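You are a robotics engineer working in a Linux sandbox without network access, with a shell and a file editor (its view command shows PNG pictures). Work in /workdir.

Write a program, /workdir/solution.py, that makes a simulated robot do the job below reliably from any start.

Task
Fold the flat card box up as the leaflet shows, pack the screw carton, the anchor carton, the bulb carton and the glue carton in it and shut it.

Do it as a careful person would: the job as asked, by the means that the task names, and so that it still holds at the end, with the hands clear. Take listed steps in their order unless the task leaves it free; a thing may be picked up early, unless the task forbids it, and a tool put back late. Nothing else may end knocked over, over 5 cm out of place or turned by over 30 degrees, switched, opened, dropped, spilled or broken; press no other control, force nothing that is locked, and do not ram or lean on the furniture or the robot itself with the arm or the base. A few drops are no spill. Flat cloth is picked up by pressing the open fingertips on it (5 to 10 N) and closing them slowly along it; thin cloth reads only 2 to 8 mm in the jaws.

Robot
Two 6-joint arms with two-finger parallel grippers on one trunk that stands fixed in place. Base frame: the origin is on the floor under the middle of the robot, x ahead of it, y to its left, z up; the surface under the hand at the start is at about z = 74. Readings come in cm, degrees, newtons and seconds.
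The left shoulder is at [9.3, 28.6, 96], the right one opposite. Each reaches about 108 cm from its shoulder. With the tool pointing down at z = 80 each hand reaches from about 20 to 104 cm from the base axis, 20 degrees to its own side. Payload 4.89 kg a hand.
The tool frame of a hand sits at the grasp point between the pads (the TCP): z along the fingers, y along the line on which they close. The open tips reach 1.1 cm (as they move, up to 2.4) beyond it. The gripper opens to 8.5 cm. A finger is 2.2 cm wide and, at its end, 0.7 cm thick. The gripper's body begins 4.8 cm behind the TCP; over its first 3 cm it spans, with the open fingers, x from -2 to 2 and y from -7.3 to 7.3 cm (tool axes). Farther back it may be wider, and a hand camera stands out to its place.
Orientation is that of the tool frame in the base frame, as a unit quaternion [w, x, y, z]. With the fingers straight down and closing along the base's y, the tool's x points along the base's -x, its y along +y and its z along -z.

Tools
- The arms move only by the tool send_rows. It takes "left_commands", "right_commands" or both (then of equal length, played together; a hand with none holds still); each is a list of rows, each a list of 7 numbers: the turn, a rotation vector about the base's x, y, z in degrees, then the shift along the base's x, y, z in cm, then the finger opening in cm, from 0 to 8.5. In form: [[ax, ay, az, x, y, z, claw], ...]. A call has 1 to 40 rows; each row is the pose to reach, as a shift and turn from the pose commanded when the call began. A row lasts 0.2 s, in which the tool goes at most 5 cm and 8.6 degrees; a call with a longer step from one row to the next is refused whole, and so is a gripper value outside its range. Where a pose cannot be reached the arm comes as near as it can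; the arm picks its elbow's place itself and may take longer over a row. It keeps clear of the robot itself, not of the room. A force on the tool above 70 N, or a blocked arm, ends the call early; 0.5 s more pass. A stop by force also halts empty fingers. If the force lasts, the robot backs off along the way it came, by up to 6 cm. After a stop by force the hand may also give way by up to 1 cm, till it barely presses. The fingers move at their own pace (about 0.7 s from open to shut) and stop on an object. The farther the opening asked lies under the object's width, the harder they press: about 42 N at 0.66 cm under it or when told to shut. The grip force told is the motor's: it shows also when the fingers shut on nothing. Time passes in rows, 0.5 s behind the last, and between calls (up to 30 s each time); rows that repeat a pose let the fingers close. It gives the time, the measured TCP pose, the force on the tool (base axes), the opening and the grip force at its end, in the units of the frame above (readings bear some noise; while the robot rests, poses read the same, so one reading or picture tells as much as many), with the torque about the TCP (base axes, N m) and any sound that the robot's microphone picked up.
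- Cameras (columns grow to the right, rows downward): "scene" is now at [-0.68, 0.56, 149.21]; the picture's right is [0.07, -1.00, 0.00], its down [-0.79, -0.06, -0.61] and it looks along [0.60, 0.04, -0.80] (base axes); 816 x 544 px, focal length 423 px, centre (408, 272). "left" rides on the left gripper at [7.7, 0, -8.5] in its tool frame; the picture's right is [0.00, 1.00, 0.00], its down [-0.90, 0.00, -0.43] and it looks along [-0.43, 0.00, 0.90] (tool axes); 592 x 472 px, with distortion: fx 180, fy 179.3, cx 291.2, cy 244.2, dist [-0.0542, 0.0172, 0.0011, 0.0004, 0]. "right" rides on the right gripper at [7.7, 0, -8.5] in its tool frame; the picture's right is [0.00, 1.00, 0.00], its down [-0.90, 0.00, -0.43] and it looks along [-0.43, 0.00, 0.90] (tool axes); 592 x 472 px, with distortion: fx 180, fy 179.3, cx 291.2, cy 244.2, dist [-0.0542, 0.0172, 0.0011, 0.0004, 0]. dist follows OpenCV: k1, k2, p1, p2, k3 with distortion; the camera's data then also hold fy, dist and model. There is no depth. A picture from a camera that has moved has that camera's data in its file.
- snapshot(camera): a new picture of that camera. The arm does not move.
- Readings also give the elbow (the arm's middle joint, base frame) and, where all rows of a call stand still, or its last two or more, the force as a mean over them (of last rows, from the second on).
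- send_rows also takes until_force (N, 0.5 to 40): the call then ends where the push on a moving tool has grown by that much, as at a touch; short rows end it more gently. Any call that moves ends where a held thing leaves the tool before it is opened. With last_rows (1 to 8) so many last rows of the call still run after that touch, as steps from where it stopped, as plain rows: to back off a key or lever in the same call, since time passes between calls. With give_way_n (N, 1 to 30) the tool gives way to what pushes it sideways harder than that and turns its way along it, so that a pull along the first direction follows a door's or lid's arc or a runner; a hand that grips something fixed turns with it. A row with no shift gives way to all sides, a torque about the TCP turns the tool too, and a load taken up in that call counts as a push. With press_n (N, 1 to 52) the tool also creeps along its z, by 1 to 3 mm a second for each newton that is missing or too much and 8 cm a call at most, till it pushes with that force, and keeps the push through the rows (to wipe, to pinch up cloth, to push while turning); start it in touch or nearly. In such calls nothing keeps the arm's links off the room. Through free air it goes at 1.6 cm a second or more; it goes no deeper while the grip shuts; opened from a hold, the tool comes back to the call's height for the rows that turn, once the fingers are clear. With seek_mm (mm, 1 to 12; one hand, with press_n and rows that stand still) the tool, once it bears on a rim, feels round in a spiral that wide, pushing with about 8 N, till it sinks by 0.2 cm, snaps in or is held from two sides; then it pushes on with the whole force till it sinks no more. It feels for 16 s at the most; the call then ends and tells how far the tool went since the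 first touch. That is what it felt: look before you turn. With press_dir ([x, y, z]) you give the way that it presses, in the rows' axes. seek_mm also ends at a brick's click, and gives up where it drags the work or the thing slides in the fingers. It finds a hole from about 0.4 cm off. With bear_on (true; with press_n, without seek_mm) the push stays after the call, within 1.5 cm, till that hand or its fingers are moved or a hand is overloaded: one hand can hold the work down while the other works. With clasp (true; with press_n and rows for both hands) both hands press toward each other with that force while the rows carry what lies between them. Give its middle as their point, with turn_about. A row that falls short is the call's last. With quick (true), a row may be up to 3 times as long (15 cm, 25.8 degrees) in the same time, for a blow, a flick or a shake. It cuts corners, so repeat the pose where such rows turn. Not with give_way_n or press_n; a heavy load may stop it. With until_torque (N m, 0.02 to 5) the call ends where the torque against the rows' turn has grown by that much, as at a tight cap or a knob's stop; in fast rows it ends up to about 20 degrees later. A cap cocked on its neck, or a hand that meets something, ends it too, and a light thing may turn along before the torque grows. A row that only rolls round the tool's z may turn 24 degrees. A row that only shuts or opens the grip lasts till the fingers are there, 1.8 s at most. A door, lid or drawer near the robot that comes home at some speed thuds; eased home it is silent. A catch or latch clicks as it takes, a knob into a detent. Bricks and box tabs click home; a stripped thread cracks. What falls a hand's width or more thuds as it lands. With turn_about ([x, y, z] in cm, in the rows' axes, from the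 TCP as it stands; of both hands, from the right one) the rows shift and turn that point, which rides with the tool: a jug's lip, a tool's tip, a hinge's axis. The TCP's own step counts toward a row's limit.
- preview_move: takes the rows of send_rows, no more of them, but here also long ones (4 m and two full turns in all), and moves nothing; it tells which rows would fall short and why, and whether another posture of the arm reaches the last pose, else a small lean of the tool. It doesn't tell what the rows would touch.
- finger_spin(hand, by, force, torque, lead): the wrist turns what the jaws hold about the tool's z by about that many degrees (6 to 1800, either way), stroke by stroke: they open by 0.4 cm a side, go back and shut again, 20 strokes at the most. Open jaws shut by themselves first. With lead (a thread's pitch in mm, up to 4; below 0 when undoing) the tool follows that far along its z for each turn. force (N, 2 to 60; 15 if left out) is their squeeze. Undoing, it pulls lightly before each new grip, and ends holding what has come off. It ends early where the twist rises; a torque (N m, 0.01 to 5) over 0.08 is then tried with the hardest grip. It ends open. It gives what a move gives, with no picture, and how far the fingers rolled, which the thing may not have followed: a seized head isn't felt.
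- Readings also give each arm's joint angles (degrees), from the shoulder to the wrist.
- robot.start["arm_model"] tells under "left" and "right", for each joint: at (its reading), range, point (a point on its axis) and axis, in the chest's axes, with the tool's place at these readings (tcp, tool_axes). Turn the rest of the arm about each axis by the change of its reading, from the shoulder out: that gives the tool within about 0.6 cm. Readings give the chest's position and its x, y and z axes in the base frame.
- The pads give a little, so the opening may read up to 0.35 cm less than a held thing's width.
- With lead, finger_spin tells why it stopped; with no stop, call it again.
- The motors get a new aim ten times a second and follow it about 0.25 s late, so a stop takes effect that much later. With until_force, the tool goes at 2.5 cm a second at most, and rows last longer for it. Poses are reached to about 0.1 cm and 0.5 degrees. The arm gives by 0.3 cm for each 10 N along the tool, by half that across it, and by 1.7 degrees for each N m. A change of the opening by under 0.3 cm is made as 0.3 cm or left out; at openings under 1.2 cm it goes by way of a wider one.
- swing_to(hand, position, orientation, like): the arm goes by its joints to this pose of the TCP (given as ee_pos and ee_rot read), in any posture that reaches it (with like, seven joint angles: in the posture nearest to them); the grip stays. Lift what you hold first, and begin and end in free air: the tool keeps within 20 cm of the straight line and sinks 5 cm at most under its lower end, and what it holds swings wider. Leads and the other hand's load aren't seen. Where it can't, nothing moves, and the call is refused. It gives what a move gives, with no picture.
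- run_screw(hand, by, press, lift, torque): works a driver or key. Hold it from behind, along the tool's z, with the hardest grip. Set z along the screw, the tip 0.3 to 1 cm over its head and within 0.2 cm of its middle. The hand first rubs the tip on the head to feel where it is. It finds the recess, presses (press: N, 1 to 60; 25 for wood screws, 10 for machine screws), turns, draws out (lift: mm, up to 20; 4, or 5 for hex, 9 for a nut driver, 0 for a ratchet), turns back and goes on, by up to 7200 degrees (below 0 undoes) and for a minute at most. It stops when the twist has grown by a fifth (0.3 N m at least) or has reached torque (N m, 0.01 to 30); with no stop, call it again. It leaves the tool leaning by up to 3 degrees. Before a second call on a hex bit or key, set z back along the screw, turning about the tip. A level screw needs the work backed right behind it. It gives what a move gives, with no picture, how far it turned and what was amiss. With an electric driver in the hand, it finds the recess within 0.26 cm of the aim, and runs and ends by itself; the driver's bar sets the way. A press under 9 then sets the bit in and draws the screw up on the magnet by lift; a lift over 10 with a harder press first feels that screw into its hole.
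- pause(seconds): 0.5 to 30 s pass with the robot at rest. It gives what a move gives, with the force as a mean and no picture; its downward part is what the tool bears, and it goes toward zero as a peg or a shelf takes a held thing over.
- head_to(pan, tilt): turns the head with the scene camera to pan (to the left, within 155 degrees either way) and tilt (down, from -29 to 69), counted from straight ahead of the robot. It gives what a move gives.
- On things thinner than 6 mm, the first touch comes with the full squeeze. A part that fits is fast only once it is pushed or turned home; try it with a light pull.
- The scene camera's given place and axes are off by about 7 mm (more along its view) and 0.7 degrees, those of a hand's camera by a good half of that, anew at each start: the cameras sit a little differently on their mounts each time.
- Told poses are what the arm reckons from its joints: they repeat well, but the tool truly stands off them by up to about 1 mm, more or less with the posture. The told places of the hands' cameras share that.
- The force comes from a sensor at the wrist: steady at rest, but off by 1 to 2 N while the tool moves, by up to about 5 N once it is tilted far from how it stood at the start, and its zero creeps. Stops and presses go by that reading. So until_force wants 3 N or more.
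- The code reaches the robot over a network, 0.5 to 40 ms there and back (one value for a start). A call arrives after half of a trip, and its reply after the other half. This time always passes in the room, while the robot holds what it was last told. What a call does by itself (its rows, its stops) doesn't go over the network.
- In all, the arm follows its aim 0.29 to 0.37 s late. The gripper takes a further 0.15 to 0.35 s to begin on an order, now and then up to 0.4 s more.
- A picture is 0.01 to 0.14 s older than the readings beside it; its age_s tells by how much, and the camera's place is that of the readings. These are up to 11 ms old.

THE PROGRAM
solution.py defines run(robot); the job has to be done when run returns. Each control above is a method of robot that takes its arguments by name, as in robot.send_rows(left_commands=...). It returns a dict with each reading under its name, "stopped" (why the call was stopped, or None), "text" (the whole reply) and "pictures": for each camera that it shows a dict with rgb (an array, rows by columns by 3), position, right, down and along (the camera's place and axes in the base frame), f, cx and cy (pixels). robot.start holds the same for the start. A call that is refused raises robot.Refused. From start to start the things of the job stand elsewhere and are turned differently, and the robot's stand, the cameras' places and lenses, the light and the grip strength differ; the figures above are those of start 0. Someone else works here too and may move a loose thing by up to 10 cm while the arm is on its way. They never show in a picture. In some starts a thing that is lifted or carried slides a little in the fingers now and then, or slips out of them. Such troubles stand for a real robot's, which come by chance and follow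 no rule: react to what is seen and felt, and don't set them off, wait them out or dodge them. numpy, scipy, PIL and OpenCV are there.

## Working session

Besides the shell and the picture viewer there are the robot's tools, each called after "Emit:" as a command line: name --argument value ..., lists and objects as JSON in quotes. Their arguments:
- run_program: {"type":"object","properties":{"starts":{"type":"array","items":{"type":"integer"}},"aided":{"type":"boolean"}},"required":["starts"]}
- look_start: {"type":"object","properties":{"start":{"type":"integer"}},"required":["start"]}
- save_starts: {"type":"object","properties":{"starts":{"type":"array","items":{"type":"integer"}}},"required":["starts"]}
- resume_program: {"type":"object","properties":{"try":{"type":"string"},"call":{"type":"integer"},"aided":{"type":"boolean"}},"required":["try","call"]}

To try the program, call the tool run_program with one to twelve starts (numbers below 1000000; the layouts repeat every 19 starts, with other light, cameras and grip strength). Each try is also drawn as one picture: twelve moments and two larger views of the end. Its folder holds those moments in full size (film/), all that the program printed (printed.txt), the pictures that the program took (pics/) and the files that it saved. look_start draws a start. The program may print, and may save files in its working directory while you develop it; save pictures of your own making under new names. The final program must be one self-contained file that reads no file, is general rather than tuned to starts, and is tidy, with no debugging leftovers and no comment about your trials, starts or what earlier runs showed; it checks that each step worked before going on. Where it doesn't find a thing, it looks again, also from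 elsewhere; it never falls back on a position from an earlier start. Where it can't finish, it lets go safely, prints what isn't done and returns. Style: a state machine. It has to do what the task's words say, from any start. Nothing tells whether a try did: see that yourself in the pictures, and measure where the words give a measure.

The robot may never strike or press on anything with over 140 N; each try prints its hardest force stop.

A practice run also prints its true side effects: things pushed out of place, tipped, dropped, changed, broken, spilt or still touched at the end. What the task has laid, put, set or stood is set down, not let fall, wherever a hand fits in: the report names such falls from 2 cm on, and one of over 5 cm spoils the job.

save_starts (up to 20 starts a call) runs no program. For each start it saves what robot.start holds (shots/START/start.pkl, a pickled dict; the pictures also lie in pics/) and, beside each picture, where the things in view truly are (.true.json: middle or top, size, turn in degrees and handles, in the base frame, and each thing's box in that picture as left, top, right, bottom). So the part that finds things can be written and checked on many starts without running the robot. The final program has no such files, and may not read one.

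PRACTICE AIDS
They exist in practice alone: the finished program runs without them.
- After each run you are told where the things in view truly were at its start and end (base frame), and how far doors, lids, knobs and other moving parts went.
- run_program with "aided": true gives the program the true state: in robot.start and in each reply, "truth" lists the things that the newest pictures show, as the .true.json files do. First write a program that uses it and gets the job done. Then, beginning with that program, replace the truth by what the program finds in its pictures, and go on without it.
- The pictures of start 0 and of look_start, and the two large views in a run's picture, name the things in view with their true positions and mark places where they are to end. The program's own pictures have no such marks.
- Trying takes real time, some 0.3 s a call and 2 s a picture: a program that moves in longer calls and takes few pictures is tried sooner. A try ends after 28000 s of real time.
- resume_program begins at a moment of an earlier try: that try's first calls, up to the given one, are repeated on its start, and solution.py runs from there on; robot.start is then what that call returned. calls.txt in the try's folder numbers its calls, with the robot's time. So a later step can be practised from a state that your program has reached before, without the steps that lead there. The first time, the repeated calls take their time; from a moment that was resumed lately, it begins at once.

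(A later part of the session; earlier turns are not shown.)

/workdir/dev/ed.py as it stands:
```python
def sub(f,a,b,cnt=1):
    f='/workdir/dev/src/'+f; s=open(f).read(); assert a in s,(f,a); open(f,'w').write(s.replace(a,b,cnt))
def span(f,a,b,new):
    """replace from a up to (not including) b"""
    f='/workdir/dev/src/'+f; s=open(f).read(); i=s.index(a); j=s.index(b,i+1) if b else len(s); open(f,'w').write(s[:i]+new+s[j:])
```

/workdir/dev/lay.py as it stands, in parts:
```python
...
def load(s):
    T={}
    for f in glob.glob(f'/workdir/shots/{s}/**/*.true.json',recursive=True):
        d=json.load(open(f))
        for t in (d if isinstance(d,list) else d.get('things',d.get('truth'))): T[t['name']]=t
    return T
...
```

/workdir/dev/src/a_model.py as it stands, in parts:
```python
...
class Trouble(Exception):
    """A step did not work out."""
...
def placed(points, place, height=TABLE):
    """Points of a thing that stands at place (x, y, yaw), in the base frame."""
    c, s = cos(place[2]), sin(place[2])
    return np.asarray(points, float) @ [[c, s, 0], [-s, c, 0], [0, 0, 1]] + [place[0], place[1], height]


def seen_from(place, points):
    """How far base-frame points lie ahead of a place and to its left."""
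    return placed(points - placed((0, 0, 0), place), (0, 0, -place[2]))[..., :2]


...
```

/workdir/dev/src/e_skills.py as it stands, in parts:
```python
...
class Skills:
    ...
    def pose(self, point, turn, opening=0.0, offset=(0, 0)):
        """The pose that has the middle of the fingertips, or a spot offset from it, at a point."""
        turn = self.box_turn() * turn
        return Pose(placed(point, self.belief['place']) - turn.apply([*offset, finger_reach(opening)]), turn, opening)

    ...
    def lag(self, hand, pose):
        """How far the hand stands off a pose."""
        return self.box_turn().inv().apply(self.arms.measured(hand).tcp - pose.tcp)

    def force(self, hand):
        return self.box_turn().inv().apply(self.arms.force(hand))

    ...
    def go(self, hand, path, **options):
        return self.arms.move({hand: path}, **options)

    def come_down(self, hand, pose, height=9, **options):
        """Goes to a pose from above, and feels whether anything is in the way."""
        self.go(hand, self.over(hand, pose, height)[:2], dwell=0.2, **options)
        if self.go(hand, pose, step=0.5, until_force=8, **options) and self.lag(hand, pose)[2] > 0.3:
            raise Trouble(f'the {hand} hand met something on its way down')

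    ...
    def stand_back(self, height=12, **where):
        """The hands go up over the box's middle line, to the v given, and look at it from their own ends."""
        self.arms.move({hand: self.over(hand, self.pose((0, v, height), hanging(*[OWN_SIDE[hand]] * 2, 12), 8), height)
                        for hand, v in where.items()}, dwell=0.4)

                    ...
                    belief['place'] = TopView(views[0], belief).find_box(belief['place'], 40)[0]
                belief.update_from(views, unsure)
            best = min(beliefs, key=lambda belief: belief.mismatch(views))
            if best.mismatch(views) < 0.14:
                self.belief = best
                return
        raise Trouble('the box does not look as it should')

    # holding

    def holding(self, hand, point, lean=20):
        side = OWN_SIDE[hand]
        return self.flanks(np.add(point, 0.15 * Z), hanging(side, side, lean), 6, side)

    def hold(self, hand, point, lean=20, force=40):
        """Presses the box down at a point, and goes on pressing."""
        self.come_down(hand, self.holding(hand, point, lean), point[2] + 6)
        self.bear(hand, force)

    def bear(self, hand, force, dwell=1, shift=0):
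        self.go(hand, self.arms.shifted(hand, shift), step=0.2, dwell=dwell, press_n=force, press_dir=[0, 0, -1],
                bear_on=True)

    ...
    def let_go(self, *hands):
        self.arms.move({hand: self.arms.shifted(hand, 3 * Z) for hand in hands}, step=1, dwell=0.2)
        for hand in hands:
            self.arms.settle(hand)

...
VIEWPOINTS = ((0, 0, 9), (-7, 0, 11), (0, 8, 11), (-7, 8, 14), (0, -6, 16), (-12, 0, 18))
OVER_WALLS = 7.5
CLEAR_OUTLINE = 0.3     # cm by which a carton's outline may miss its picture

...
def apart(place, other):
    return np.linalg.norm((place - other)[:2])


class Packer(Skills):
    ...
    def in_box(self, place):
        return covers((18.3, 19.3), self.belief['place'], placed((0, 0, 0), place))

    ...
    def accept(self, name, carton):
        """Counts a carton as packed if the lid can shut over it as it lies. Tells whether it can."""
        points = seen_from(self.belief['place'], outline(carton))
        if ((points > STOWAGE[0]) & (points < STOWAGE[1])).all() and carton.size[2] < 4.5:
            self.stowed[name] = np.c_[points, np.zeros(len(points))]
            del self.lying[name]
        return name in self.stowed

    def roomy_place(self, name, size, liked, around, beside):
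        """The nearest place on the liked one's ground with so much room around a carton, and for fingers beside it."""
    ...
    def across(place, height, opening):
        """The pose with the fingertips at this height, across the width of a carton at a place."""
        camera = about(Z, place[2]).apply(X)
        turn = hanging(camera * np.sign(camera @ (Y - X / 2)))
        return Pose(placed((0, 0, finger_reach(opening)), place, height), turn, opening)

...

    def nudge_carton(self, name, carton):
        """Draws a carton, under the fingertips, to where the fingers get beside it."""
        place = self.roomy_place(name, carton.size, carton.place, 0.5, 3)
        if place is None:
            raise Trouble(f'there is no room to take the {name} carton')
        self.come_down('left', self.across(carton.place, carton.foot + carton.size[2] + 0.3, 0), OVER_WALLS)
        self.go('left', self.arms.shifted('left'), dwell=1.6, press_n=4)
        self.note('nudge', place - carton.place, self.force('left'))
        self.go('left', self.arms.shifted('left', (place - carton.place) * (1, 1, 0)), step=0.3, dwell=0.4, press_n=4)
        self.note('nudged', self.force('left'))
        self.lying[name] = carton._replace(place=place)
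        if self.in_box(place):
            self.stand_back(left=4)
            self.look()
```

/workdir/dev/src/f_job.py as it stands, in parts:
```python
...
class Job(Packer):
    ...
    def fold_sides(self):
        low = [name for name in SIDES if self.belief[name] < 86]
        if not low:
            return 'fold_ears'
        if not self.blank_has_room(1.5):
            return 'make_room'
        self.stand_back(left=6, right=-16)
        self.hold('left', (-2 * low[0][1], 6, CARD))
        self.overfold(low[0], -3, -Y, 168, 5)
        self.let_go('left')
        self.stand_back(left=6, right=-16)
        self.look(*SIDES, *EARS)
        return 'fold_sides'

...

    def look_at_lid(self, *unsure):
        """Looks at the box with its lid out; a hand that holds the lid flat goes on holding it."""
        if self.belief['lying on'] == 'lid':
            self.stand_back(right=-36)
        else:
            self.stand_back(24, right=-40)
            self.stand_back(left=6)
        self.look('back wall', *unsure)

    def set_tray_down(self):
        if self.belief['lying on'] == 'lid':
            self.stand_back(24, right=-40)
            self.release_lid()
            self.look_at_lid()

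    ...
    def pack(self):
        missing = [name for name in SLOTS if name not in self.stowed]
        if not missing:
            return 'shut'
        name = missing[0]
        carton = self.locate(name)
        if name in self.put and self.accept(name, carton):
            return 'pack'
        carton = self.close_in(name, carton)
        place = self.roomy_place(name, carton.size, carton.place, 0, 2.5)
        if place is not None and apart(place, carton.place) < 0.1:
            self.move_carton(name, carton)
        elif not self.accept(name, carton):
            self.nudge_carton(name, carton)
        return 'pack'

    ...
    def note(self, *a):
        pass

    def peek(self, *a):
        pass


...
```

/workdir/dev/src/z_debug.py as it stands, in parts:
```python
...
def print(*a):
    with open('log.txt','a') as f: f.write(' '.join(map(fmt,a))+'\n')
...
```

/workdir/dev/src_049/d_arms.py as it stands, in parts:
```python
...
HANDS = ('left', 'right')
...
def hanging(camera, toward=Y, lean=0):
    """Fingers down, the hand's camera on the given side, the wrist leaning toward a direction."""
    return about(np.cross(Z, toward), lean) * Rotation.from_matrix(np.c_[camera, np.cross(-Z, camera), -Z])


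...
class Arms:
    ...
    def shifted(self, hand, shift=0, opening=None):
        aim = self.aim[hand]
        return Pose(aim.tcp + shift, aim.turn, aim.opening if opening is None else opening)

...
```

Emit:
resume_program --try "049_start204" --call 269 --aided true

```text
start 204: the program ran to its end; ended at 1955 s after 808 calls; force stops 0; side effects: none; picture: runs/060_start204/film.png
truly, at the start (base frame, cm): flat card box middle [57.0, -13.6, 74.1], turned -177.0 degrees; screw carton middle [70.0, 38.0, 75.9], turned -28.0 degrees; flat card box inside top [57.0, -13.8, 74.3], turned -177.0 degrees; anchor carton middle [66.9, 31.5, 75.9], turned -25.0 degrees; bulb carton middle [63.9, 24.9, 76.2], turned -22.0 degrees; glue carton middle [60.8, 18.4, 75.8], turned -28.0 degrees; flat card box front wall middle [56.5, -1.4, 74.1], turned to -0.0 degrees (shut 90.0, open 0.0); flat card box right side middle [45.3, -14.2, 74.1], turned to 0.0 degrees (shut 90.0, open 0.0); goods board middle [65.4, 28.2, 74.4], turned -25.0 degrees; flat card box wall top middle [56.3, 1.5, 74.1], turned to -0.0 degrees (shut 90.0, open 0.0); flat card box right front ear middle [44.8, -1.9, 74.1], turned to -0.0 degrees (shut 90.0, open 0.0); flat card box left side middle [68.7, -13.1, 74.1], turned to 0.0 degrees (shut 90.0, open 0.0); flat card box inner wall middle [56.2, 4.3, 74.1], turned to -0.0 degrees (shut 90.0, open 0.0); flat card box back wall middle [57.6, -25.8, 74.1], turned to -0.0 degrees (shut 90.0, open 0.0); flat card box left front ear middle [68.1, -0.9, 74.1], turned to -0.0 degrees (shut 90.0, open 0.0); flat card box right back ear middle [45.9, -26.3, 74.1], turned to 0.0 degrees (shut 90.0, open 0.0)
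truly, at the end (base frame, cm): flat card box middle [48.0, -17.7, 74.1], turned -169.0 degrees; screw carton middle [46.0, -22.0, 75.3], turned -80.0 degrees; flat card box inside top [48.0, -17.8, 74.3], turned -169.0 degrees; anchor carton middle [50.2, -11.9, 75.3], turned 100.0 degrees; bulb carton middle [52.1, -20.4, 75.6], turned 102.0 degrees; glue carton middle [60.8, 18.4, 75.8], turned -28.0 degrees; flat card box lid flap middle [53.5, -47.3, 87.5], turned to 63.8 degrees (shut 90.0, open 0.0); flat card box right lid wing middle [43.5, -40.4, 83.0], turned to 94.9 degrees (shut 90.0, open 0.0); flat card box lid middle [52.1, -39.4, 81.0], turned to -1.9 degrees (shut 90.0, open 0.0); flat card box left lid wing middle [60.3, -37.2, 83.0], turned to 95.4 degrees (shut 90.0, open 0.0); flat card box right back ear middle [43.5, -28.1, 76.7], turned to 88.3 degrees (shut 90.0, open 0.0); flat card box back wall middle [50.2, -29.3, 75.4], turned to 30.1 degrees (shut 90.0, open 0.0); flat card box left back ear middle [55.9, -25.8, 76.7], turned to 88.3 degrees (shut 90.0, open 0.0); flat card box right side middle [39.0, -19.3, 76.7], turned to 90.0 degrees (shut 90.0, open 0.0); goods board middle [65.4, 28.2, 74.4], turned -25.0 degrees; flat card box left side middle [57.0, -16.0, 76.7], turned to 89.9 degrees (shut 90.0, open 0.0)
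truly, parts that move: flat card box front wall turns from 90 (shut) to 0 (open) degrees: -0 at the start, -0 to 89.9 on the way, 89.5 at the end; flat card box right side turns from 90 (shut) to 0 (open) degrees: 0 at the start, 0 to 90 on the way, 90 at the end; flat card box wall top turns from 90 (shut) to 0 (open) degrees: -0 at the start, -0 to 92.5 on the way, 92.5 at the end; flat card box right front ear turns from 90 (shut) to 0 (open) degrees: -0 at the start, -0 to 89.6 on the way, 89.6 at the end; flat card box left side turns from 90 (shut) to 0 (open) degrees: 0 at the start, 0 to 89.9 on the way, 89.9 at the end; flat card box inner wall turns from 90 (shut) to 0 (open) degrees: -0 at the start, -0 to 88.2 on the way, 86.7 at the end; flat card box back wall turns from 90 (shut) to 0 (open) degrees: -0 at the start, -0 to 30.1 on the way, 30.1 at the end; flat card box left front ear turns from 90 (shut) to 0 (open) degrees: -0 at the start, -0 to 89.6 on the way, 89.6 at the end
```

```bash
cd /workdir/dev; ./L | cut -c1-120 | grep -v -E "^==|down \(" | head -100
```

```text
14:22:21
##### 060_start204
   bulb (63.9,25,157.9) f74.9 h2.6 m0.05
   bulb (64,24.9,157.3) f74.9 h2.6 m0.04
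   bulb (62.4,22.2,-22.8) f74.9 h2.6 m0.04
   bulb (62.5,22.3,-23.2) f74.9 h2.6 m0.04
   nudge (0.69,1.6,0) (-0.49,0.13,5.1)
   nudged (0.82,-1.4,3.3)
   bulb (63.1,23.8,156.1) f74.9 h2.6 m0.06
   bulb (63.1,23.8,156.4) f74.9 h2.6 m0.03
   grip 2.57 7.40
Setback in packing the four cartons: forced drop 0.69 at (6.2,8.2)
  look #300 (52.6,-11.3,3.4) m0.03 BW=24 W+=97 W-=96 LF=61/64 
   bulb (58.6,-9.6,133.2) f74.3 h2.6 m0.99
   bulb (58.1,-4.4,-27.2) f74.3 h7.0 m0.13
   bulb (58.2,-4.5,-21.7) f74.3 h7.0 m0.21
   nudge (-1.8,-3.9,0) (1.8,-0.31,4.1)
   nudged (0.54,-1,1.8)
  look #314 (52.6,-11.4,3.3) m0.04 
   bulb (56,-8.9,64.3) f74.3 h2.6 m0.05
   bulb (55.7,-9,65.1) f74.3 h2.6 m0.06
   grip 2.57 7.20
  look #325 (52.7,-11.5,3.3) m0.03 
   bulb (56.3,-14.9,94.4) f74.3 h2.6 m0.06
   anchor (67.1,31.4,154.2) f74.9 h2.0 m0.04
   anchor (67.1,31.4,154) f74.9 h2.0 m0.04
   grip 3.96 7.00
Setback in packing the four cartons: forced drop 0 at (16.9,42)
  look #350 (52.6,-11.3,3.5) m0.03 
   anchor (67.2,31.8,-32.8) f74.9 h2.0 m0.14
   anchor (67.3,31.6,145.6) f74.9 h2.0 m0.05
   anchor (67.3,31.5,145.4) f74.9 h2.0 m0.06
   grip 4.01 7.70
Setback in packing the four cartons: forced drop 0.86 at (4.7,9.1)
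  look #371 (52.6,-11.3,3.4) m0.03 
   anchor (54.8,5.8,119.4) f74.0 h2.0 m0.11
   anchor (54.8,5.8,118.7) f74.0 h2.0 m0.06
   anchor (54.8,5.8,118.4) f74.0 h2.0 m0.05
   grip 3.96 7.80
Setback in packing the four cartons: forced drop 0.6 at (2.9,9.1)
  look #392 (52.6,-11.3,3.4) m0.03 
   anchor (54.6,-7,-47.2) f74.3 h2.0 m0.47
   anchor (57.3,-1.7,100.5) f74.3 h2.0 m0.76
   anchor (58.4,-1.8,94.5) f74.3 h4.0 m0.54
   anchor (57,-4.9,100.1) f74.3 h2.0 m0.61
   anchor (58.9,-4.5,102.8) f74.3 h2.0 m0.41
   anchor (56.6,-0.07,102.5) f74.0 h2.0 m0.51
   anchor (59.4,-2,105.8) f74.3 h2.0 m0.29
   anchor (53.5,-4.9,111.5) f74.3 h2.0 m0.77
Setback in packing the four cartons: the left hand met something on its way down
  look #419 (52.7,-11.2,3.1) off(0.04,-0.2,-0.33) m0.03 
   anchor (54,-4.5,110.8) f74.3 h2.0 m0.65
   anchor (56.9,-4.4,100.9) f74.3 h2.0 m0.61
   anchor (55.5,-5,110.7) f74.3 h6.0 m0.39
   anchor (55.9,-4.3,9.8) f74.3 h6.0 m0.30
   anchor (54.4,-2.1,102.6) f74.3 h2.0 m0.46
   anchor (57.7,-3.7,100.5) f74.3 h2.0 m0.31
   anchor (54.8,-7.3,132) f74.3 h2.0 m0.46
   anchor (57.3,-1.6,99.9) f74.3 h2.0 m0.75
   anchor (58.5,-1.7,94.3) f74.3 h4.0 m0.54
   anchor (57.1,-4.8,100) f74.3 h2.0 m0.60
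   anchor (59,-4.4,101.5) f74.3 h2.0 m0.43
   anchor (56.7,0.06,102.1) f74.0 h2.0 m0.52
   anchor (59.6,-2,105.6) f74.3 h2.0 m0.30
   anchor (53.7,-4.8,114.1) f74.3 h2.0 m0.77
Setback in packing the four cartons: the left hand met something on its way down
  look #458 (52.7,-11.2,3.2) off(0.05,-0.23,-0.31) m0.03 
   anchor (54,-4.5,110.5) f74.3 h2.0 m0.65
   anchor (56.9,-4.4,100.9) f74.3 h2.0 m0.61
   anchor (55.2,-6.5,101.4) f74.3 h4.0 m0.38
   anchor (55.9,-4.3,9.6) f74.3 h6.0 m0.29
   anchor (57.9,-0.42,104) f74.0 h2.0 m0.79
   nudge (-3.9,-3.7,0) (-0.27,0.52,4.6)
   nudged (1.2,0.03,0.1)
  look #476 (52.8,-11,3.3) m0.04 
   anchor (56.3,-3.9,58.8) f74.3 h6.0 m0.37
   anchor (58,-3.4,37.3) f74.3 h4.0 m0.27
   anchor (55,-4.4,177.1) f74.3 h4.0 m0.42
Setback in packing the four cartons: the left hand met something on its way down
  look #493 (52.8,-11,3.2) m0.03 
   anchor (55.2,-4.3,-4.2) f74.3 h4.0 m0.46
   anchor (56,-3.3,3.8) f74.3 h6.0 m0.34
   anchor (54.3,-6.5,21.9) f74.3 h2.0 m0.95
   anchor (55.6,-6.2,16.8) f74.3 h2.0 m1.17
   anchor (56.2,-3.9,117.9) f74.3 h6.0 m0.36
   anchor (56.2,-3.5,16.8) f74.3 h6.0 m0.27
   anchor (57.8,-3.3,36.4) f74.3 h2.0 m0.39
   nudge (-4.9,-4.4,0) (1.8,0.8,5.2)
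   nudged (0.81,0.16,-0.3)
  look #515 (52.8,-11,3.2) m0.04 
   anchor (56.7,-5.6,-1.5) f74.3 h6.0 m0.19
   anchor (56.7,-5.8,-1) f74.3 h6.0 m0.17
   nudge (-4,-1.9,0) (-0.46,0.83,4.7)
   nudged (0.92,0.25,4.1)
  look #527 (52.3,-11.2,3.7) m0.04 
   anchor (56.2,-6,-3.8) f74.3 h6.0 m0.15
   anchor (56.2,-6,176.9) f74.3 h6.0 m0.17
   nudge (-3.6,-2.1,0) (0.33,0.38,3.1)
   nudged (1.5,-0.6,4.7)
  look #539 (52.3,-11.2,3.7) m0.05 
```

```bash
cd /workdir/dev; ./L | cut -c1-110 | grep -v -E "^==|down \(|look" | tail -12; ./P 4 0.55 060_start204:394,396,400,404,519,529,1060,1070
```

```text
   nudge (-0.79,-1.2,0) (-0.04,0.31,4.4)
   nudged (2.8,2.9,5.4)
   anchor (50.6,-11.3,100.9) f74.3 h2.0 m0.18
   anchor (50.7,-11.7,100.8) f74.3 h2.0 m0.37
   nudge (-0.79,-1.2,0) (0.44,1.2,4)
   nudged (2.4,1.8,2.8)
   anchor (50.4,-11.9,101) f74.3 h2.0 m0.20
   anchor (50.4,-12.2,101.4) f74.3 h2.0 m0.35
   nudge (-0.79,-1.2,0) (0.41,1,4.2)
   nudged (3,1.7,4.2)
Not done: packing the four cartons, shutting the lid
END #1077 t=1955
```

View /workdir/dev/m.png

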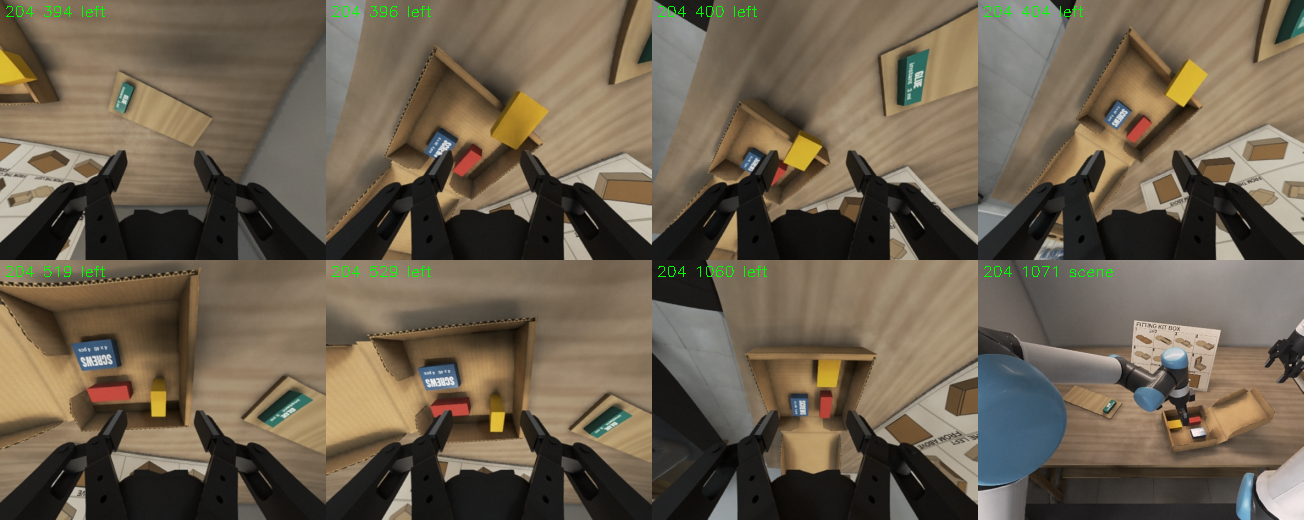

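```bash
cd /workdir/dev
python - <<'E'
from ed import *
span('e_skills.py','    def nudge_carton',None,'''    def nudge_carton(self, name, carton):
        """Draws a carton, under the fingertips, to where the fingers get beside it; one on end tips onto its face."""
        place, inside = self.roomy_place(name, carton.size, carton.place, 0.5, 3), self.in_box(carton.place)
        if carton.size[2] > HEADROOM:
            side = np.sign(seen_from(carton.place, placed((0, 0 if inside else 22, 0), self.belief['place']))[1])
            place = np.r_[placed(4 * side * Y, carton.place)[:2], carton.place[2]]
        if place is None:
            raise Trouble(f'there is no room to take the {name} carton')
        if inside:
            self.stand_back(left=6)
            self.stand_back(24, right=-16)
            self.hold('right', BACK_EAR_TOP, 30, 20)
        self.come_down('left', self.across(carton.place, carton.foot + carton.size[2] + 0.3, 0), OVER_WALLS)
        self.go('left', self.arms.shifted('left'), dwell=1.6, press_n=4)
        self.note('nudge', place - carton.place, self.force('left'), self.force('right'))
        self.go('left', self.arms.shifted('left', (place - carton.place) * (1, 1, 0)), step=0.3, dwell=0.4, press_n=4)
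        self.note('nudged', self.force('left'), self.force('right'))
        self.lying[name] = carton._replace(place=place)
        if inside:
            self.let_go(*HANDS)
            self.look_at_lid()


''')
sub('e_skills.py',"carton.size[2] < 4.5:","carton.size[2] < HEADROOM:")
sub('e_skills.py',"OVER_WALLS = 7.5\n","BACK_EAR_TOP = (-3.2, -10.2, 4.7)\nHEADROOM = 4.5\nOVER_WALLS = 7.5\n")
s=open('src/f_job.py').read(); i=s.index('    def look_at_lid'); j=s.index('    def set_tray_down'); body=s[i:j]; open('src/f_job.py','w').write(s[:i]+s[j:])
sub('e_skills.py',"    # holding\n",body+"    # holding\n")
sub('f_job.py',"apart(place, carton.place) < 0.1:","apart(place, carton.place) < 0.1 and carton.size[2] < HEADROOM:")
import pickle
print([(k,h[0]) for k,h in enumerate([h for h in pickle.load(open('/workdir/runs/060_start204/dev.pkl','rb'))[1] if h[1]=='pack'])][8:16])
E
python build.py resume=060_start204:pack:13
```

```text
[(8, 392), (9, 419), (10, 458), (11, 476), (12, 493), (13, 515), (14, 527), (15, 539)]
resume /workdir/runs/060_start204 call 515
```

Emit:
resume_program --try "060_start204" --call 515 --aided false

```text
start 204: the program ran to its end; ended at 1195 s after 74 calls; force stops 0; side effects: none; picture: runs/061_start204/film.png
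truly, at the start (base frame, cm): flat card box middle [57.0, -13.6, 74.1], turned -177.0 degrees; screw carton middle [70.0, 38.0, 75.9], turned -28.0 degrees; flat card box inside top [57.0, -13.8, 74.3], turned -177.0 degrees; anchor carton middle [66.9, 31.5, 75.9], turned -25.0 degrees; bulb carton middle [63.9, 24.9, 76.2], turned -22.0 degrees; glue carton middle [60.8, 18.4, 75.8], turned -28.0 degrees; flat card box front wall middle [56.5, -1.4, 74.1], turned to -0.0 degrees (shut 90.0, open 0.0); flat card box right side middle [45.3, -14.2, 74.1], turned to 0.0 degrees (shut 90.0, open 0.0); goods board middle [65.4, 28.2, 74.4], turned -25.0 degrees; flat card box wall top middle [56.3, 1.5, 74.1], turned to -0.0 degrees (shut 90.0, open 0.0); flat card box right front ear middle [44.8, -1.9, 74.1], turned to -0.0 degrees (shut 90.0, open 0.0); flat card box left side middle [68.7, -13.1, 74.1], turned to 0.0 degrees (shut 90.0, open 0.0); flat card box inner wall middle [56.2, 4.3, 74.1], turned to -0.0 degrees (shut 90.0, open 0.0); flat card box back wall middle [57.6, -25.8, 74.1], turned to -0.0 degrees (shut 90.0, open 0.0); flat card box left front ear middle [68.1, -0.9, 74.1], turned to -0.0 degrees (shut 90.0, open 0.0); flat card box right back ear middle [45.9, -26.3, 74.1], turned to 0.0 degrees (shut 90.0, open 0.0)
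truly, at the end (base frame, cm): flat card box back wall middle [53.3, -18.1, 76.7], turned to 87.5 degrees (shut 90.0, open 0.0); goods board middle [65.4, 28.2, 74.4], turned -25.0 degrees
truly, parts that move: flat card box front wall turns from 90 (shut) to 0 (open) degrees: -0 at the start, -0 to 89.9 on the way, 89.5 at the end; flat card box right side turns from 90 (shut) to 0 (open) degrees: 0 at the start, 0 to 91.5 on the way, 91.5 at the end; flat card box wall top turns from 90 (shut) to 0 (open) degrees: -0 at the start, -0 to 92.6 on the way, 92.6 at the end; flat card box right front ear turns from 90 (shut) to 0 (open) degrees: -0 at the start, -0 to 89.6 on the way, 89.6 at the end; flat card box left side turns from 90 (shut) to 0 (open) degrees: 0 at the start, 0 to 89.9 on the way, 89.9 at the end; flat card box inner wall turns from 90 (shut) to 0 (open) degrees: -0 at the start, -0 to 88.2 on the way, 86.6 at the end; flat card box back wall turns from 90 (shut) to 0 (open) degrees: -0 at the start, -0 to 90.5 on the way, 87.5 at the end; flat card box left front ear turns from 90 (shut) to 0 (open) degrees: -0 at the start, -0 to -0 on the way, -0 at the end
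```

```bash
cd /workdir/dev; ./L | cut -c1-120 | grep -v -E "^==|down \(" | head -50
```

```text
14:35:55
##### 061_start204
   anchor (56.7,-5.6,-1.3) f74.3 h6.0 m0.19
   anchor (56.7,-5.8,-1.3) f74.3 h6.0 m0.18
   nudge (-0.09,-4,0) (-0.04,1.1,4.1) (-1.4,0.48,0)
   nudged (1.1,-0.76,2.4) (-1.8,0.2,-0.2)
  look #534 (52.7,-10.3,1.9)  m0.04 BW=25 
   anchor (57.4,-8.2,99.6) f74.3 h2.0 m0.26
   anchor (56.5,-9.1,90.3) f74.3 h2.0 m0.25
   glue (60.9,18.4,151.4) f74.9 h1.8 m0.08
   glue (60.8,18.5,151.5) f74.9 h1.8 m0.08
   grip 2.76 8.40
  look #549 (52.7,-10.3,1.9)  m0.04 
   glue (49.3,-7.4,92.9) f74.3 h1.8 m0.04
  look #566 (52.8,-9.5,2.5)  m0.07 
  look #570 (52.8,-8.7,2.1)  m0.06 
  look #585 (52.9,-8.4,2)  m0.03 BW=87 LID=91 
The box is folded, packed and shut.
END #589 t=1195
```

```bash
cd /workdir/dev
python - <<'E'
from ed import *
sub('e_skills.py',"BACK_EAR_TOP = (-3.2, -10.2, 4.7)\n","ON_NEAR_SIDE = (-12.6, -7, 5.3)     # where a holding hand has one finger on the near side wall\n")
sub('e_skills.py',"BACK_EAR_TOP","ON_NEAR_SIDE")
import pickle
print([(k,h[0]) for k,h in enumerate([h for h in pickle.load(open('/workdir/runs/060_start204/dev.pkl','rb'))[1] if h[1]=='pack'])][-14:])
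E
cat > x/zero.py <<'E'
def exp(s):
    s.visits.clear()
    return 'pack'
E
python build.py resume=060_start204:pack:-5 exp=zero
```

```text
[(30, 876), (31, 907), (32, 927), (33, 939), (34, 951), (35, 963), (36, 977), (37, 989), (38, 1001), (39, 1013), (40, 1025), (41, 1037), (42, 1049), (43, 1061)]
resume /workdir/runs/060_start204 call 1013
```

Emit:
resume_program --try "060_start204" --call 1013 --aided false

```text
start 204: the program ran to its end; ended at 2124 s after 144 calls; force stops 0; side effects: none; picture: runs/062_start204/film.png
truly, at the start (base frame, cm): flat card box middle [57.0, -13.6, 74.1], turned -177.0 degrees; screw carton middle [70.0, 38.0, 75.9], turned -28.0 degrees; flat card box inside top [57.0, -13.8, 74.3], turned -177.0 degrees; anchor carton middle [66.9, 31.5, 75.9], turned -25.0 degrees; bulb carton middle [63.9, 24.9, 76.2], turned -22.0 degrees; glue carton middle [60.8, 18.4, 75.8], turned -28.0 degrees; flat card box front wall middle [56.5, -1.4, 74.1], turned to -0.0 degrees (shut 90.0, open 0.0); flat card box right side middle [45.3, -14.2, 74.1], turned to 0.0 degrees (shut 90.0, open 0.0); goods board middle [65.4, 28.2, 74.4], turned -25.0 degrees; flat card box wall top middle [56.3, 1.5, 74.1], turned to -0.0 degrees (shut 90.0, open 0.0); flat card box right front ear middle [44.8, -1.9, 74.1], turned to -0.0 degrees (shut 90.0, open 0.0); flat card box left side middle [68.7, -13.1, 74.1], turned to 0.0 degrees (shut 90.0, open 0.0); flat card box inner wall middle [56.2, 4.3, 74.1], turned to -0.0 degrees (shut 90.0, open 0.0); flat card box back wall middle [57.6, -25.8, 74.1], turned to -0.0 degrees (shut 90.0, open 0.0); flat card box left front ear middle [68.1, -0.9, 74.1], turned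 to -0.0 degrees (shut 90.0, open 0.0); flat card box right back ear middle [45.9, -26.3, 74.1], turned to 0.0 degrees (shut 90.0, open 0.0)
truly, at the end (base frame, cm): flat card box inside top [39.1, -16.0, 74.3], turned -150.0 degrees; flat card box back wall middle [43.9, -24.3, 76.7], turned to 87.5 degrees (shut 90.0, open 0.0); flat card box right lid wing middle [31.8, -20.5, 77.2], turned to 94.3 degrees (shut 90.0, open 0.0); flat card box lid middle [39.4, -16.5, 79.2], turned to 92.5 degrees (shut 90.0, open 0.0); flat card box right side middle [31.1, -20.5, 76.7], turned to 89.6 degrees (shut 90.0, open 0.0); goods board middle [65.4, 28.2, 74.4], turned -25.0 degrees
truly, parts that move: flat card box front wall turns from 90 (shut) to 0 (open) degrees: -0 at the start, -0 to 90.5 on the way, 89.5 at the end; flat card box right side turns from 90 (shut) to 0 (open) degrees: 0 at the start, 0 to 90 on the way, 89.6 at the end; flat card box wall top turns from 90 (shut) to 0 (open) degrees: -0 at the start, -0 to 92.5 on the way, 92.4 at the end; flat card box right front ear turns from 90 (shut) to 0 (open) degrees: -0 at the start, -0 to -0 on the way, -0 at the end; flat card box left side turns from 90 (shut) to 0 (open) degrees: 0 at the start, 0 to 89.9 on the way, 89.6 at the end; flat card box inner wall turns from 90 (shut) to 0 (open) degrees: -0 at the start, -0 to 86.9 on the way, 86.8 at the end; flat card box back wall turns from 90 (shut) to 0 (open) degrees: -0 at the start, -0 to 90.5 on the way, 87.5 at the end; flat card box left front ear turns from 90 (shut) to 0 (open) degrees: -0 at the start, -0 to -0 on the way, -0 at the end
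```

```bash
cd /workdir/dev; ./L | cut -c1-120 | grep -v -E "^==|down \(" | head -40
```

```text
14:58:21
##### 062_start204
   anchor (51.5,-9.8,100.7) f74.3 h2.0 m0.24
   anchor (51.5,-10.2,101) f74.3 h2.0 m0.38
   nudge (-1,-1.5,0) (-0.88,1.9,6.5) (-1.7,1.3,0.1)
   nudged (1.4,2.5,4.9) (-1.8,1.3,0)
  look #1032 (45.6,-16.7,14.5)  m0.02 BW=28 
   anchor (46.9,-11,104.9) f74.3 h2.0 m0.27
   anchor (47.1,-11.4,104.8) f74.3 h2.0 m0.49
   nudge (-0.16,-1.3,0) (0.95,0.07,-0.3) (-1.5,1.3,0.2)
   nudged (0.35,0.94,3) (-1.2,1.3,0.2)
  look #1051 (42.4,-17.8,18.4)  m0.04 
   anchor (42.6,-12.2,106.6) f74.3 h2.0 m0.29
   anchor (42.7,-12.6,107.3) f74.3 h2.0 m0.51
   nudge (0.43,-1.4,0) (1.1,-0.69,-0.1) (1.5,2.2,6.5)
   nudged (0.32,0.63,2.7) (-0.79,0.47,5.3)
  look #1070 (39.5,-17.6,29.1)  m0.05 
   anchor (38.9,-11.8,114) f74.3 h2.0 m0.14
   anchor (39.4,-12.5,114.2) f74.3 h2.0 m0.50
   nudge (0.71,-1.6,0) (0.82,-0.57,4) (1.3,3.3,18.4)
   nudged (1.6,0.74,2.2) (0.6,3.3,18.5)
  look #1089 (39.7,-17.4,30)  m0.04 
   anchor (39.6,-13.1,115.8) f74.3 h2.0 m0.05
   anchor (39.6,-13.1,117.3) f74.3 h2.0 m0.09
   grip 3.96 7.70
  look #1100 (39.7,-17.4,30.1)  m0.04 
   anchor (40.2,-12.8,120.7) f74.3 h2.0 m0.08
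   glue (60.9,18.4,-28.6) f74.9 h1.8 m0.08
   glue (60.9,18.4,152) f74.9 h1.8 m0.08
   grip 2.76 8.50
  look #1117 (39.7,-17.4,30.1)  m0.05 
   glue (35.4,-16.4,121.3) f74.3 h1.8 m0.06
  look #1134 (39.4,-16.9,30.7)  m0.06 
  look #1138 (39.1,-16.1,30)  m0.05 
  look #1153 (39.1,-15.8,30.2)  m0.04 BW=85 LID=92 
The box is folded, packed and shut.
END #1157 t=2124
```

```bash
cd /workdir/dev
cat > x/side.py <<'E'
def exp(s):
    s.stand_back(left=6); s.stand_back(24,right=-16); s.peek('up',['scene'])
    s.come_down('right', s.holding('right', ON_NEAR_SIDE, 30), 11.3); s.peek('down',['scene','right'])
    s.bear('right',20); print(s.lag('right',s.holding('right', ON_NEAR_SIDE, 30)), s.arms.reply['text'][:0]); s.peek('bear',['scene','right'])
    s.come_down('left', s.across(s.lying['anchor'].place, 76.6, 0), OVER_WALLS); s.peek('left',['scene'])
    s.go('left', s.arms.shifted('left'), dwell=1.6, press_n=4); s.peek('press',['scene','right'])
    raise SystemExit
E
python build.py resume=060_start204:pack:-5 exp=side peek
```

```text
resume /workdir/runs/060_start204 call 1013
```

Emit:
resume_program --try "060_start204" --call 1013 --aided true

```text
start 204: the program ran to its end; ended at 1878 s after 16 calls; force stops 0; side effects: kit box right side is still touched; kit box left side is still touched; picture: runs/063_start204/film.png
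truly, at the start (base frame, cm): flat card box middle [57.0, -13.6, 74.1], turned -177.0 degrees; screw carton middle [70.0, 38.0, 75.9], turned -28.0 degrees; flat card box inside top [57.0, -13.8, 74.3], turned -177.0 degrees; anchor carton middle [66.9, 31.5, 75.9], turned -25.0 degrees; bulb carton middle [63.9, 24.9, 76.2], turned -22.0 degrees; glue carton middle [60.8, 18.4, 75.8], turned -28.0 degrees; flat card box front wall middle [56.5, -1.4, 74.1], turned to -0.0 degrees (shut 90.0, open 0.0); flat card box right side middle [45.3, -14.2, 74.1], turned to 0.0 degrees (shut 90.0, open 0.0); goods board middle [65.4, 28.2, 74.4], turned -25.0 degrees; flat card box wall top middle [56.3, 1.5, 74.1], turned to -0.0 degrees (shut 90.0, open 0.0); flat card box right front ear middle [44.8, -1.9, 74.1], turned to -0.0 degrees (shut 90.0, open 0.0); flat card box left side middle [68.7, -13.1, 74.1], turned to 0.0 degrees (shut 90.0, open 0.0); flat card box inner wall middle [56.2, 4.3, 74.1], turned to -0.0 degrees (shut 90.0, open 0.0); flat card box back wall middle [57.6, -25.8, 74.1], turned to -0.0 degrees (shut 90.0, open 0.0); flat card box left front ear middle [68.1, -0.9, 74.1], turned to -0.0 degrees (shut 90.0, open 0.0); flat card box right back ear middle [45.9, -26.3, 74.1], turned to 0.0 degrees (shut 90.0, open 0.0)
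truly, at the end (base frame, cm): flat card box middle [45.0, -16.0, 74.1], turned -161.0 degrees; screw carton middle [43.7, -20.6, 75.3], turned -71.0 degrees; flat card box inside top [45.1, -16.1, 74.3], turned -161.0 degrees; anchor carton middle [46.3, -9.7, 75.3], turned 109.0 degrees; bulb carton middle [49.3, -18.0, 75.6], turned 111.0 degrees; glue carton middle [60.8, 18.4, 75.8], turned -28.0 degrees; flat card box left side middle [53.7, -13.0, 76.7], turned to 89.9 degrees (shut 90.0, open 0.0); flat card box right back ear middle [42.2, -26.9, 76.7], turned to 88.3 degrees (shut 90.0, open 0.0); flat card box right side middle [36.4, -19.0, 76.7], turned to 89.3 degrees (shut 90.0, open 0.0); flat card box inner wall middle [42.1, -7.5, 76.7], turned to 86.7 degrees (shut 90.0, open 0.0); flat card box wall top middle [41.9, -7.1, 79.2], turned to 92.5 degrees (shut 90.0, open 0.0); flat card box front wall middle [41.8, -6.8, 76.7], turned to 89.4 degrees (shut 90.0, open 0.0); flat card box back wall middle [48.9, -27.2, 75.4], turned to 29.5 degrees (shut 90.0, open 0.0); flat card box left back ear middle [54.1, -22.8, 76.7], turned to 88.3 degrees (shut 90.0, open 0.0); flat card box right lid wing middle [44.1, -39.2, 82.8], turned to 94.9 degrees (shut 90.0, open 0.0); flat card box lid middle [52.4, -37.0, 80.9], turned to -1.9 degrees (shut 90.0, open 0.0)
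truly, parts that move: flat card box front wall turns from 90 (shut) to 0 (open) degrees: -0 at the start, -0 to 89.5 on the way, 89.4 at the end; flat card box right side turns from 90 (shut) to 0 (open) degrees: 0 at the start, 0 to 90 on the way, 89.3 at the end; flat card box wall top turns from 90 (shut) to 0 (open) degrees: -0 at the start, -0 to 92.5 on the way, 92.5 at the end; flat card box right front ear turns from 90 (shut) to 0 (open) degrees: -0 at the start, -0 to -0 on the way, -0 at the end; flat card box left side turns from 90 (shut) to 0 (open) degrees: 0 at the start, 0 to 90.2 on the way, 89.9 at the end; flat card box inner wall turns from 90 (shut) to 0 (open) degrees: -0 at the start, -0 to 86.7 on the way, 86.7 at the end; flat card box back wall turns from 90 (shut) to 0 (open) degrees: -0 at the start, -0 to 29.7 on the way, 29.5 at the end; flat card box left front ear turns from 90 (shut) to 0 (open) degrees: -0 at the start, -0 to -0 on the way, -0 at the end
```

```bash
cd /workdir/dev; ./L | cut -c1-220 | head -20; ./P 3 0.6 063:1019,1020,1023
```

```text
15:01:42
##### 063_start204
  . up #1016 L (1,-0,-1) 8.09 R (-1,0,1) 8.21 S+=90 S-=90 BE-=88 FW=90 WT=92 IW=87 LID=-2 W+=95 W-=95 LF=64 off(-0,0.03,-0.51)
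  . down #1020 L (1,-0,-1) 8.09 R (-2,1,-0) 6.00 BE+=88 BW=30 off(0,0.01,-0.51)
(0.09,0.02,-1.1) 
  . bear #1023 L (2,0,-1) 8.09 R (-1,3,6) 6.19  off(-1.3,0.99,3.6) tilt13
  . left #1026 L (1,-0,-1) 0.00 R (-0,2,5) 6.41  off(-3.8,0.23,9.8) tilt4
  . press #1029 L (-1,1,6) 0.00 R (0,1,4) 6.41  off(-4,0.06,9.1)
END #1029 t=1878Traceback (most recent call last):
  File "/workdir/dev/./P", line 7, in <module>
    r,cs=a.split(':'); B,S,_=shots_of(r)
                             ~~~~~~~~^^^
  File "/workdir/dev/vt.py", line 49, in shots_of
    return LOOKS[-1][3],[(n,c,p,tr,f) for (n,c,p,tr),f in zip(shots,files)],STATES
           ~~~~~^^^^
IndexError: list index out of range
```

View /workdir/dev/m.png

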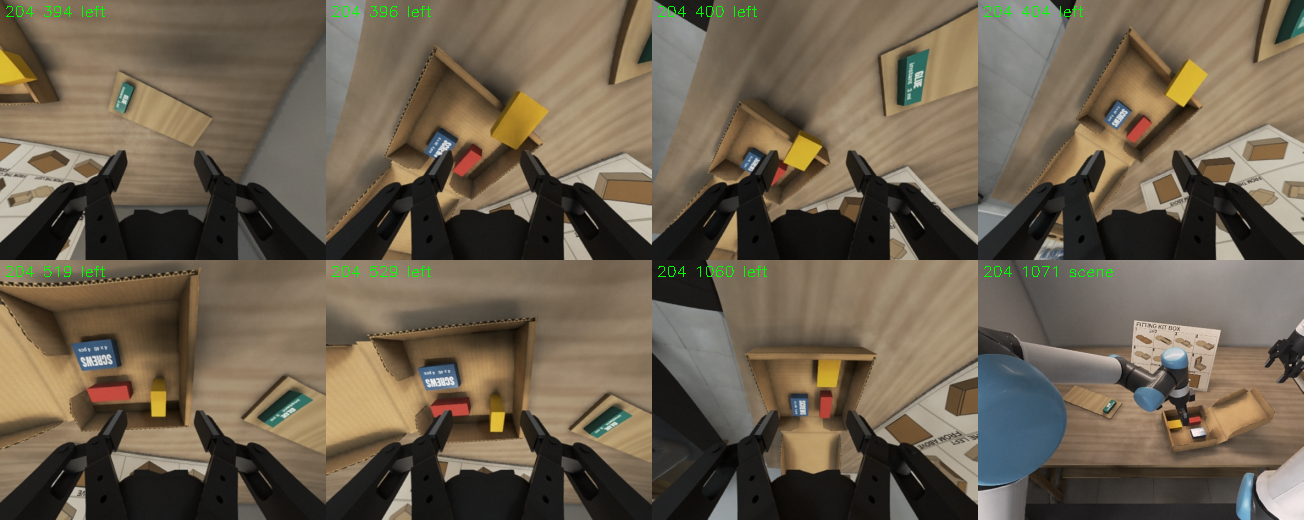

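```bash
cd /workdir/dev
python - <<'E'
from ed import *
sub('e_skills.py',"ON_NEAR_SIDE = (-12.6, -7, 5.3)     # where a holding hand has one finger on the near side wall\n","")
sub('e_skills.py',"            self.hold('right', ON_NEAR_SIDE, 30, 20)\n","""            self.come_down('right', self.round_near_side(3), 12)
            self.go('right', self.round_near_side(0), step=0.3, dwell=0.8)
""")
sub('e_skills.py',"""            self.let_go(*HANDS)
            self.look_at_lid()""","""            self.let_go('left')
            self.go('right', self.round_near_side(3), dwell=0.6)
            self.look_at_lid()""")
sub('e_skills.py',"    def nudge_carton","""    def round_near_side(self, opening):
        \"\"\"The pose in which the right hand keeps the box from going along with a carton.\"\"\"
        return self.pose((-9.15, -5.5, 3.5), hanging(-Y, -Y, 30), opening)

    def nudge_carton""")
E
sed -i 's/return LOOKS\[-1\]\[3\],/return (LOOKS[-1][3] if LOOKS else None),/' vt.py
python build.py resume=060_start204:pack:-5 exp=zero
```

```text
resume /workdir/runs/060_start204 call 1013
```

Emit:
resume_program --try "060_start204" --call 1013 --aided false

```text
start 204: the program ran to its end; ended at 2020 s after 88 calls; force stops 0; side effects: none; picture: runs/064_start204/film.png
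truly, at the start (base frame, cm): flat card box middle [57.0, -13.6, 74.1], turned -177.0 degrees; screw carton middle [70.0, 38.0, 75.9], turned -28.0 degrees; flat card box inside top [57.0, -13.8, 74.3], turned -177.0 degrees; anchor carton middle [66.9, 31.5, 75.9], turned -25.0 degrees; bulb carton middle [63.9, 24.9, 76.2], turned -22.0 degrees; glue carton middle [60.8, 18.4, 75.8], turned -28.0 degrees; flat card box front wall middle [56.5, -1.4, 74.1], turned to -0.0 degrees (shut 90.0, open 0.0); flat card box right side middle [45.3, -14.2, 74.1], turned to 0.0 degrees (shut 90.0, open 0.0); goods board middle [65.4, 28.2, 74.4], turned -25.0 degrees; flat card box wall top middle [56.3, 1.5, 74.1], turned to -0.0 degrees (shut 90.0, open 0.0); flat card box right front ear middle [44.8, -1.9, 74.1], turned to -0.0 degrees (shut 90.0, open 0.0); flat card box left side middle [68.7, -13.1, 74.1], turned to 0.0 degrees (shut 90.0, open 0.0); flat card box inner wall middle [56.2, 4.3, 74.1], turned to -0.0 degrees (shut 90.0, open 0.0); flat card box back wall middle [57.6, -25.8, 74.1], turned to -0.0 degrees (shut 90.0, open 0.0); flat card box left front ear middle [68.1, -0.9, 74.1], turned to -0.0 degrees (shut 90.0, open 0.0); flat card box right back ear middle [45.9, -26.3, 74.1], turned to 0.0 degrees (shut 90.0, open 0.0)
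truly, at the end (base frame, cm): flat card box back wall middle [50.5, -23.0, 76.7], turned to 87.5 degrees (shut 90.0, open 0.0); flat card box right lid wing middle [40.5, -15.2, 77.2], turned to 94.0 degrees (shut 90.0, open 0.0); flat card box lid middle [49.0, -14.1, 79.2], turned to 92.5 degrees (shut 90.0, open 0.0); flat card box right side middle [39.8, -15.0, 76.7], turned to 90.0 degrees (shut 90.0, open 0.0); goods board middle [65.4, 28.2, 74.4], turned -25.0 degrees
truly, parts that move: flat card box front wall turns from 90 (shut) to 0 (open) degrees: -0 at the start, -0 to 90.2 on the way, 89.5 at the end; flat card box right side turns from 90 (shut) to 0 (open) degrees: 0 at the start, 0 to 90 on the way, 90 at the end; flat card box wall top turns from 90 (shut) to 0 (open) degrees: -0 at the start, -0 to 92.8 on the way, 92.8 at the end; flat card box right front ear turns from 90 (shut) to 0 (open) degrees: -0 at the start, -0 to -0 on the way, -0 at the end; flat card box left side turns from 90 (shut) to 0 (open) degrees: 0 at the start, 0 to 89.9 on the way, 89.9 at the end; flat card box inner wall turns from 90 (shut) to 0 (open) degrees: -0 at the start, -0 to 86.7 on the way, 86.4 at the end; flat card box back wall turns from 90 (shut) to 0 (open) degrees: -0 at the start, -0 to 90.5 on the way, 87.5 at the end; flat card box left front ear turns from 90 (shut) to 0 (open) degrees: -0 at the start, -0 to -0 on the way, -0 at the end
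```

```bash
cd /workdir/dev; ./L | cut -c1-120 | grep -v -E "^==|down \(" | head -30; python build.py
```

```text
15:09:34
##### 064_start204
   anchor (51.5,-9.8,100.7) f74.3 h2.0 m0.23
   anchor (51.6,-10.2,101.2) f74.3 h2.0 m0.39
   nudge (-1,-1.5,0) (0.41,1.8,3.9) (-1.4,0.76,-0.4)
   nudged (2.2,4,6) (-1.8,0.32,0)
  look #1033 (49,-15.3,10.1)  m0.04 BW=23 
   anchor (50.6,-11,100.1) f74.3 h2.0 m0.07
   anchor (50.6,-10.9,99.9) f74.3 h2.0 m0.06
   grip 3.96 8.90
  look #1044 (49.1,-15.3,10.1)  m0.03 
   anchor (51,-11.1,101.2) f74.3 h2.0 m0.07
   glue (60.9,18.5,151.9) f74.9 h1.8 m0.08
   glue (60.9,18.5,-28.3) f74.9 h1.8 m0.07
   grip 2.76 8.10
  look #1061 (49.1,-15.3,10.1)  m0.03 
   glue (45.3,-12.8,101) f74.3 h1.8 m0.05
  look #1078 (48.9,-14.5,10.6)  m0.05 
  look #1082 (48.8,-13.5,10.4)  m0.10 
  look #1097 (48.8,-13.3,10.2)  m0.02 BW=85 LID=92 
The box is folded, packed and shut.
END #1101 t=2020
```

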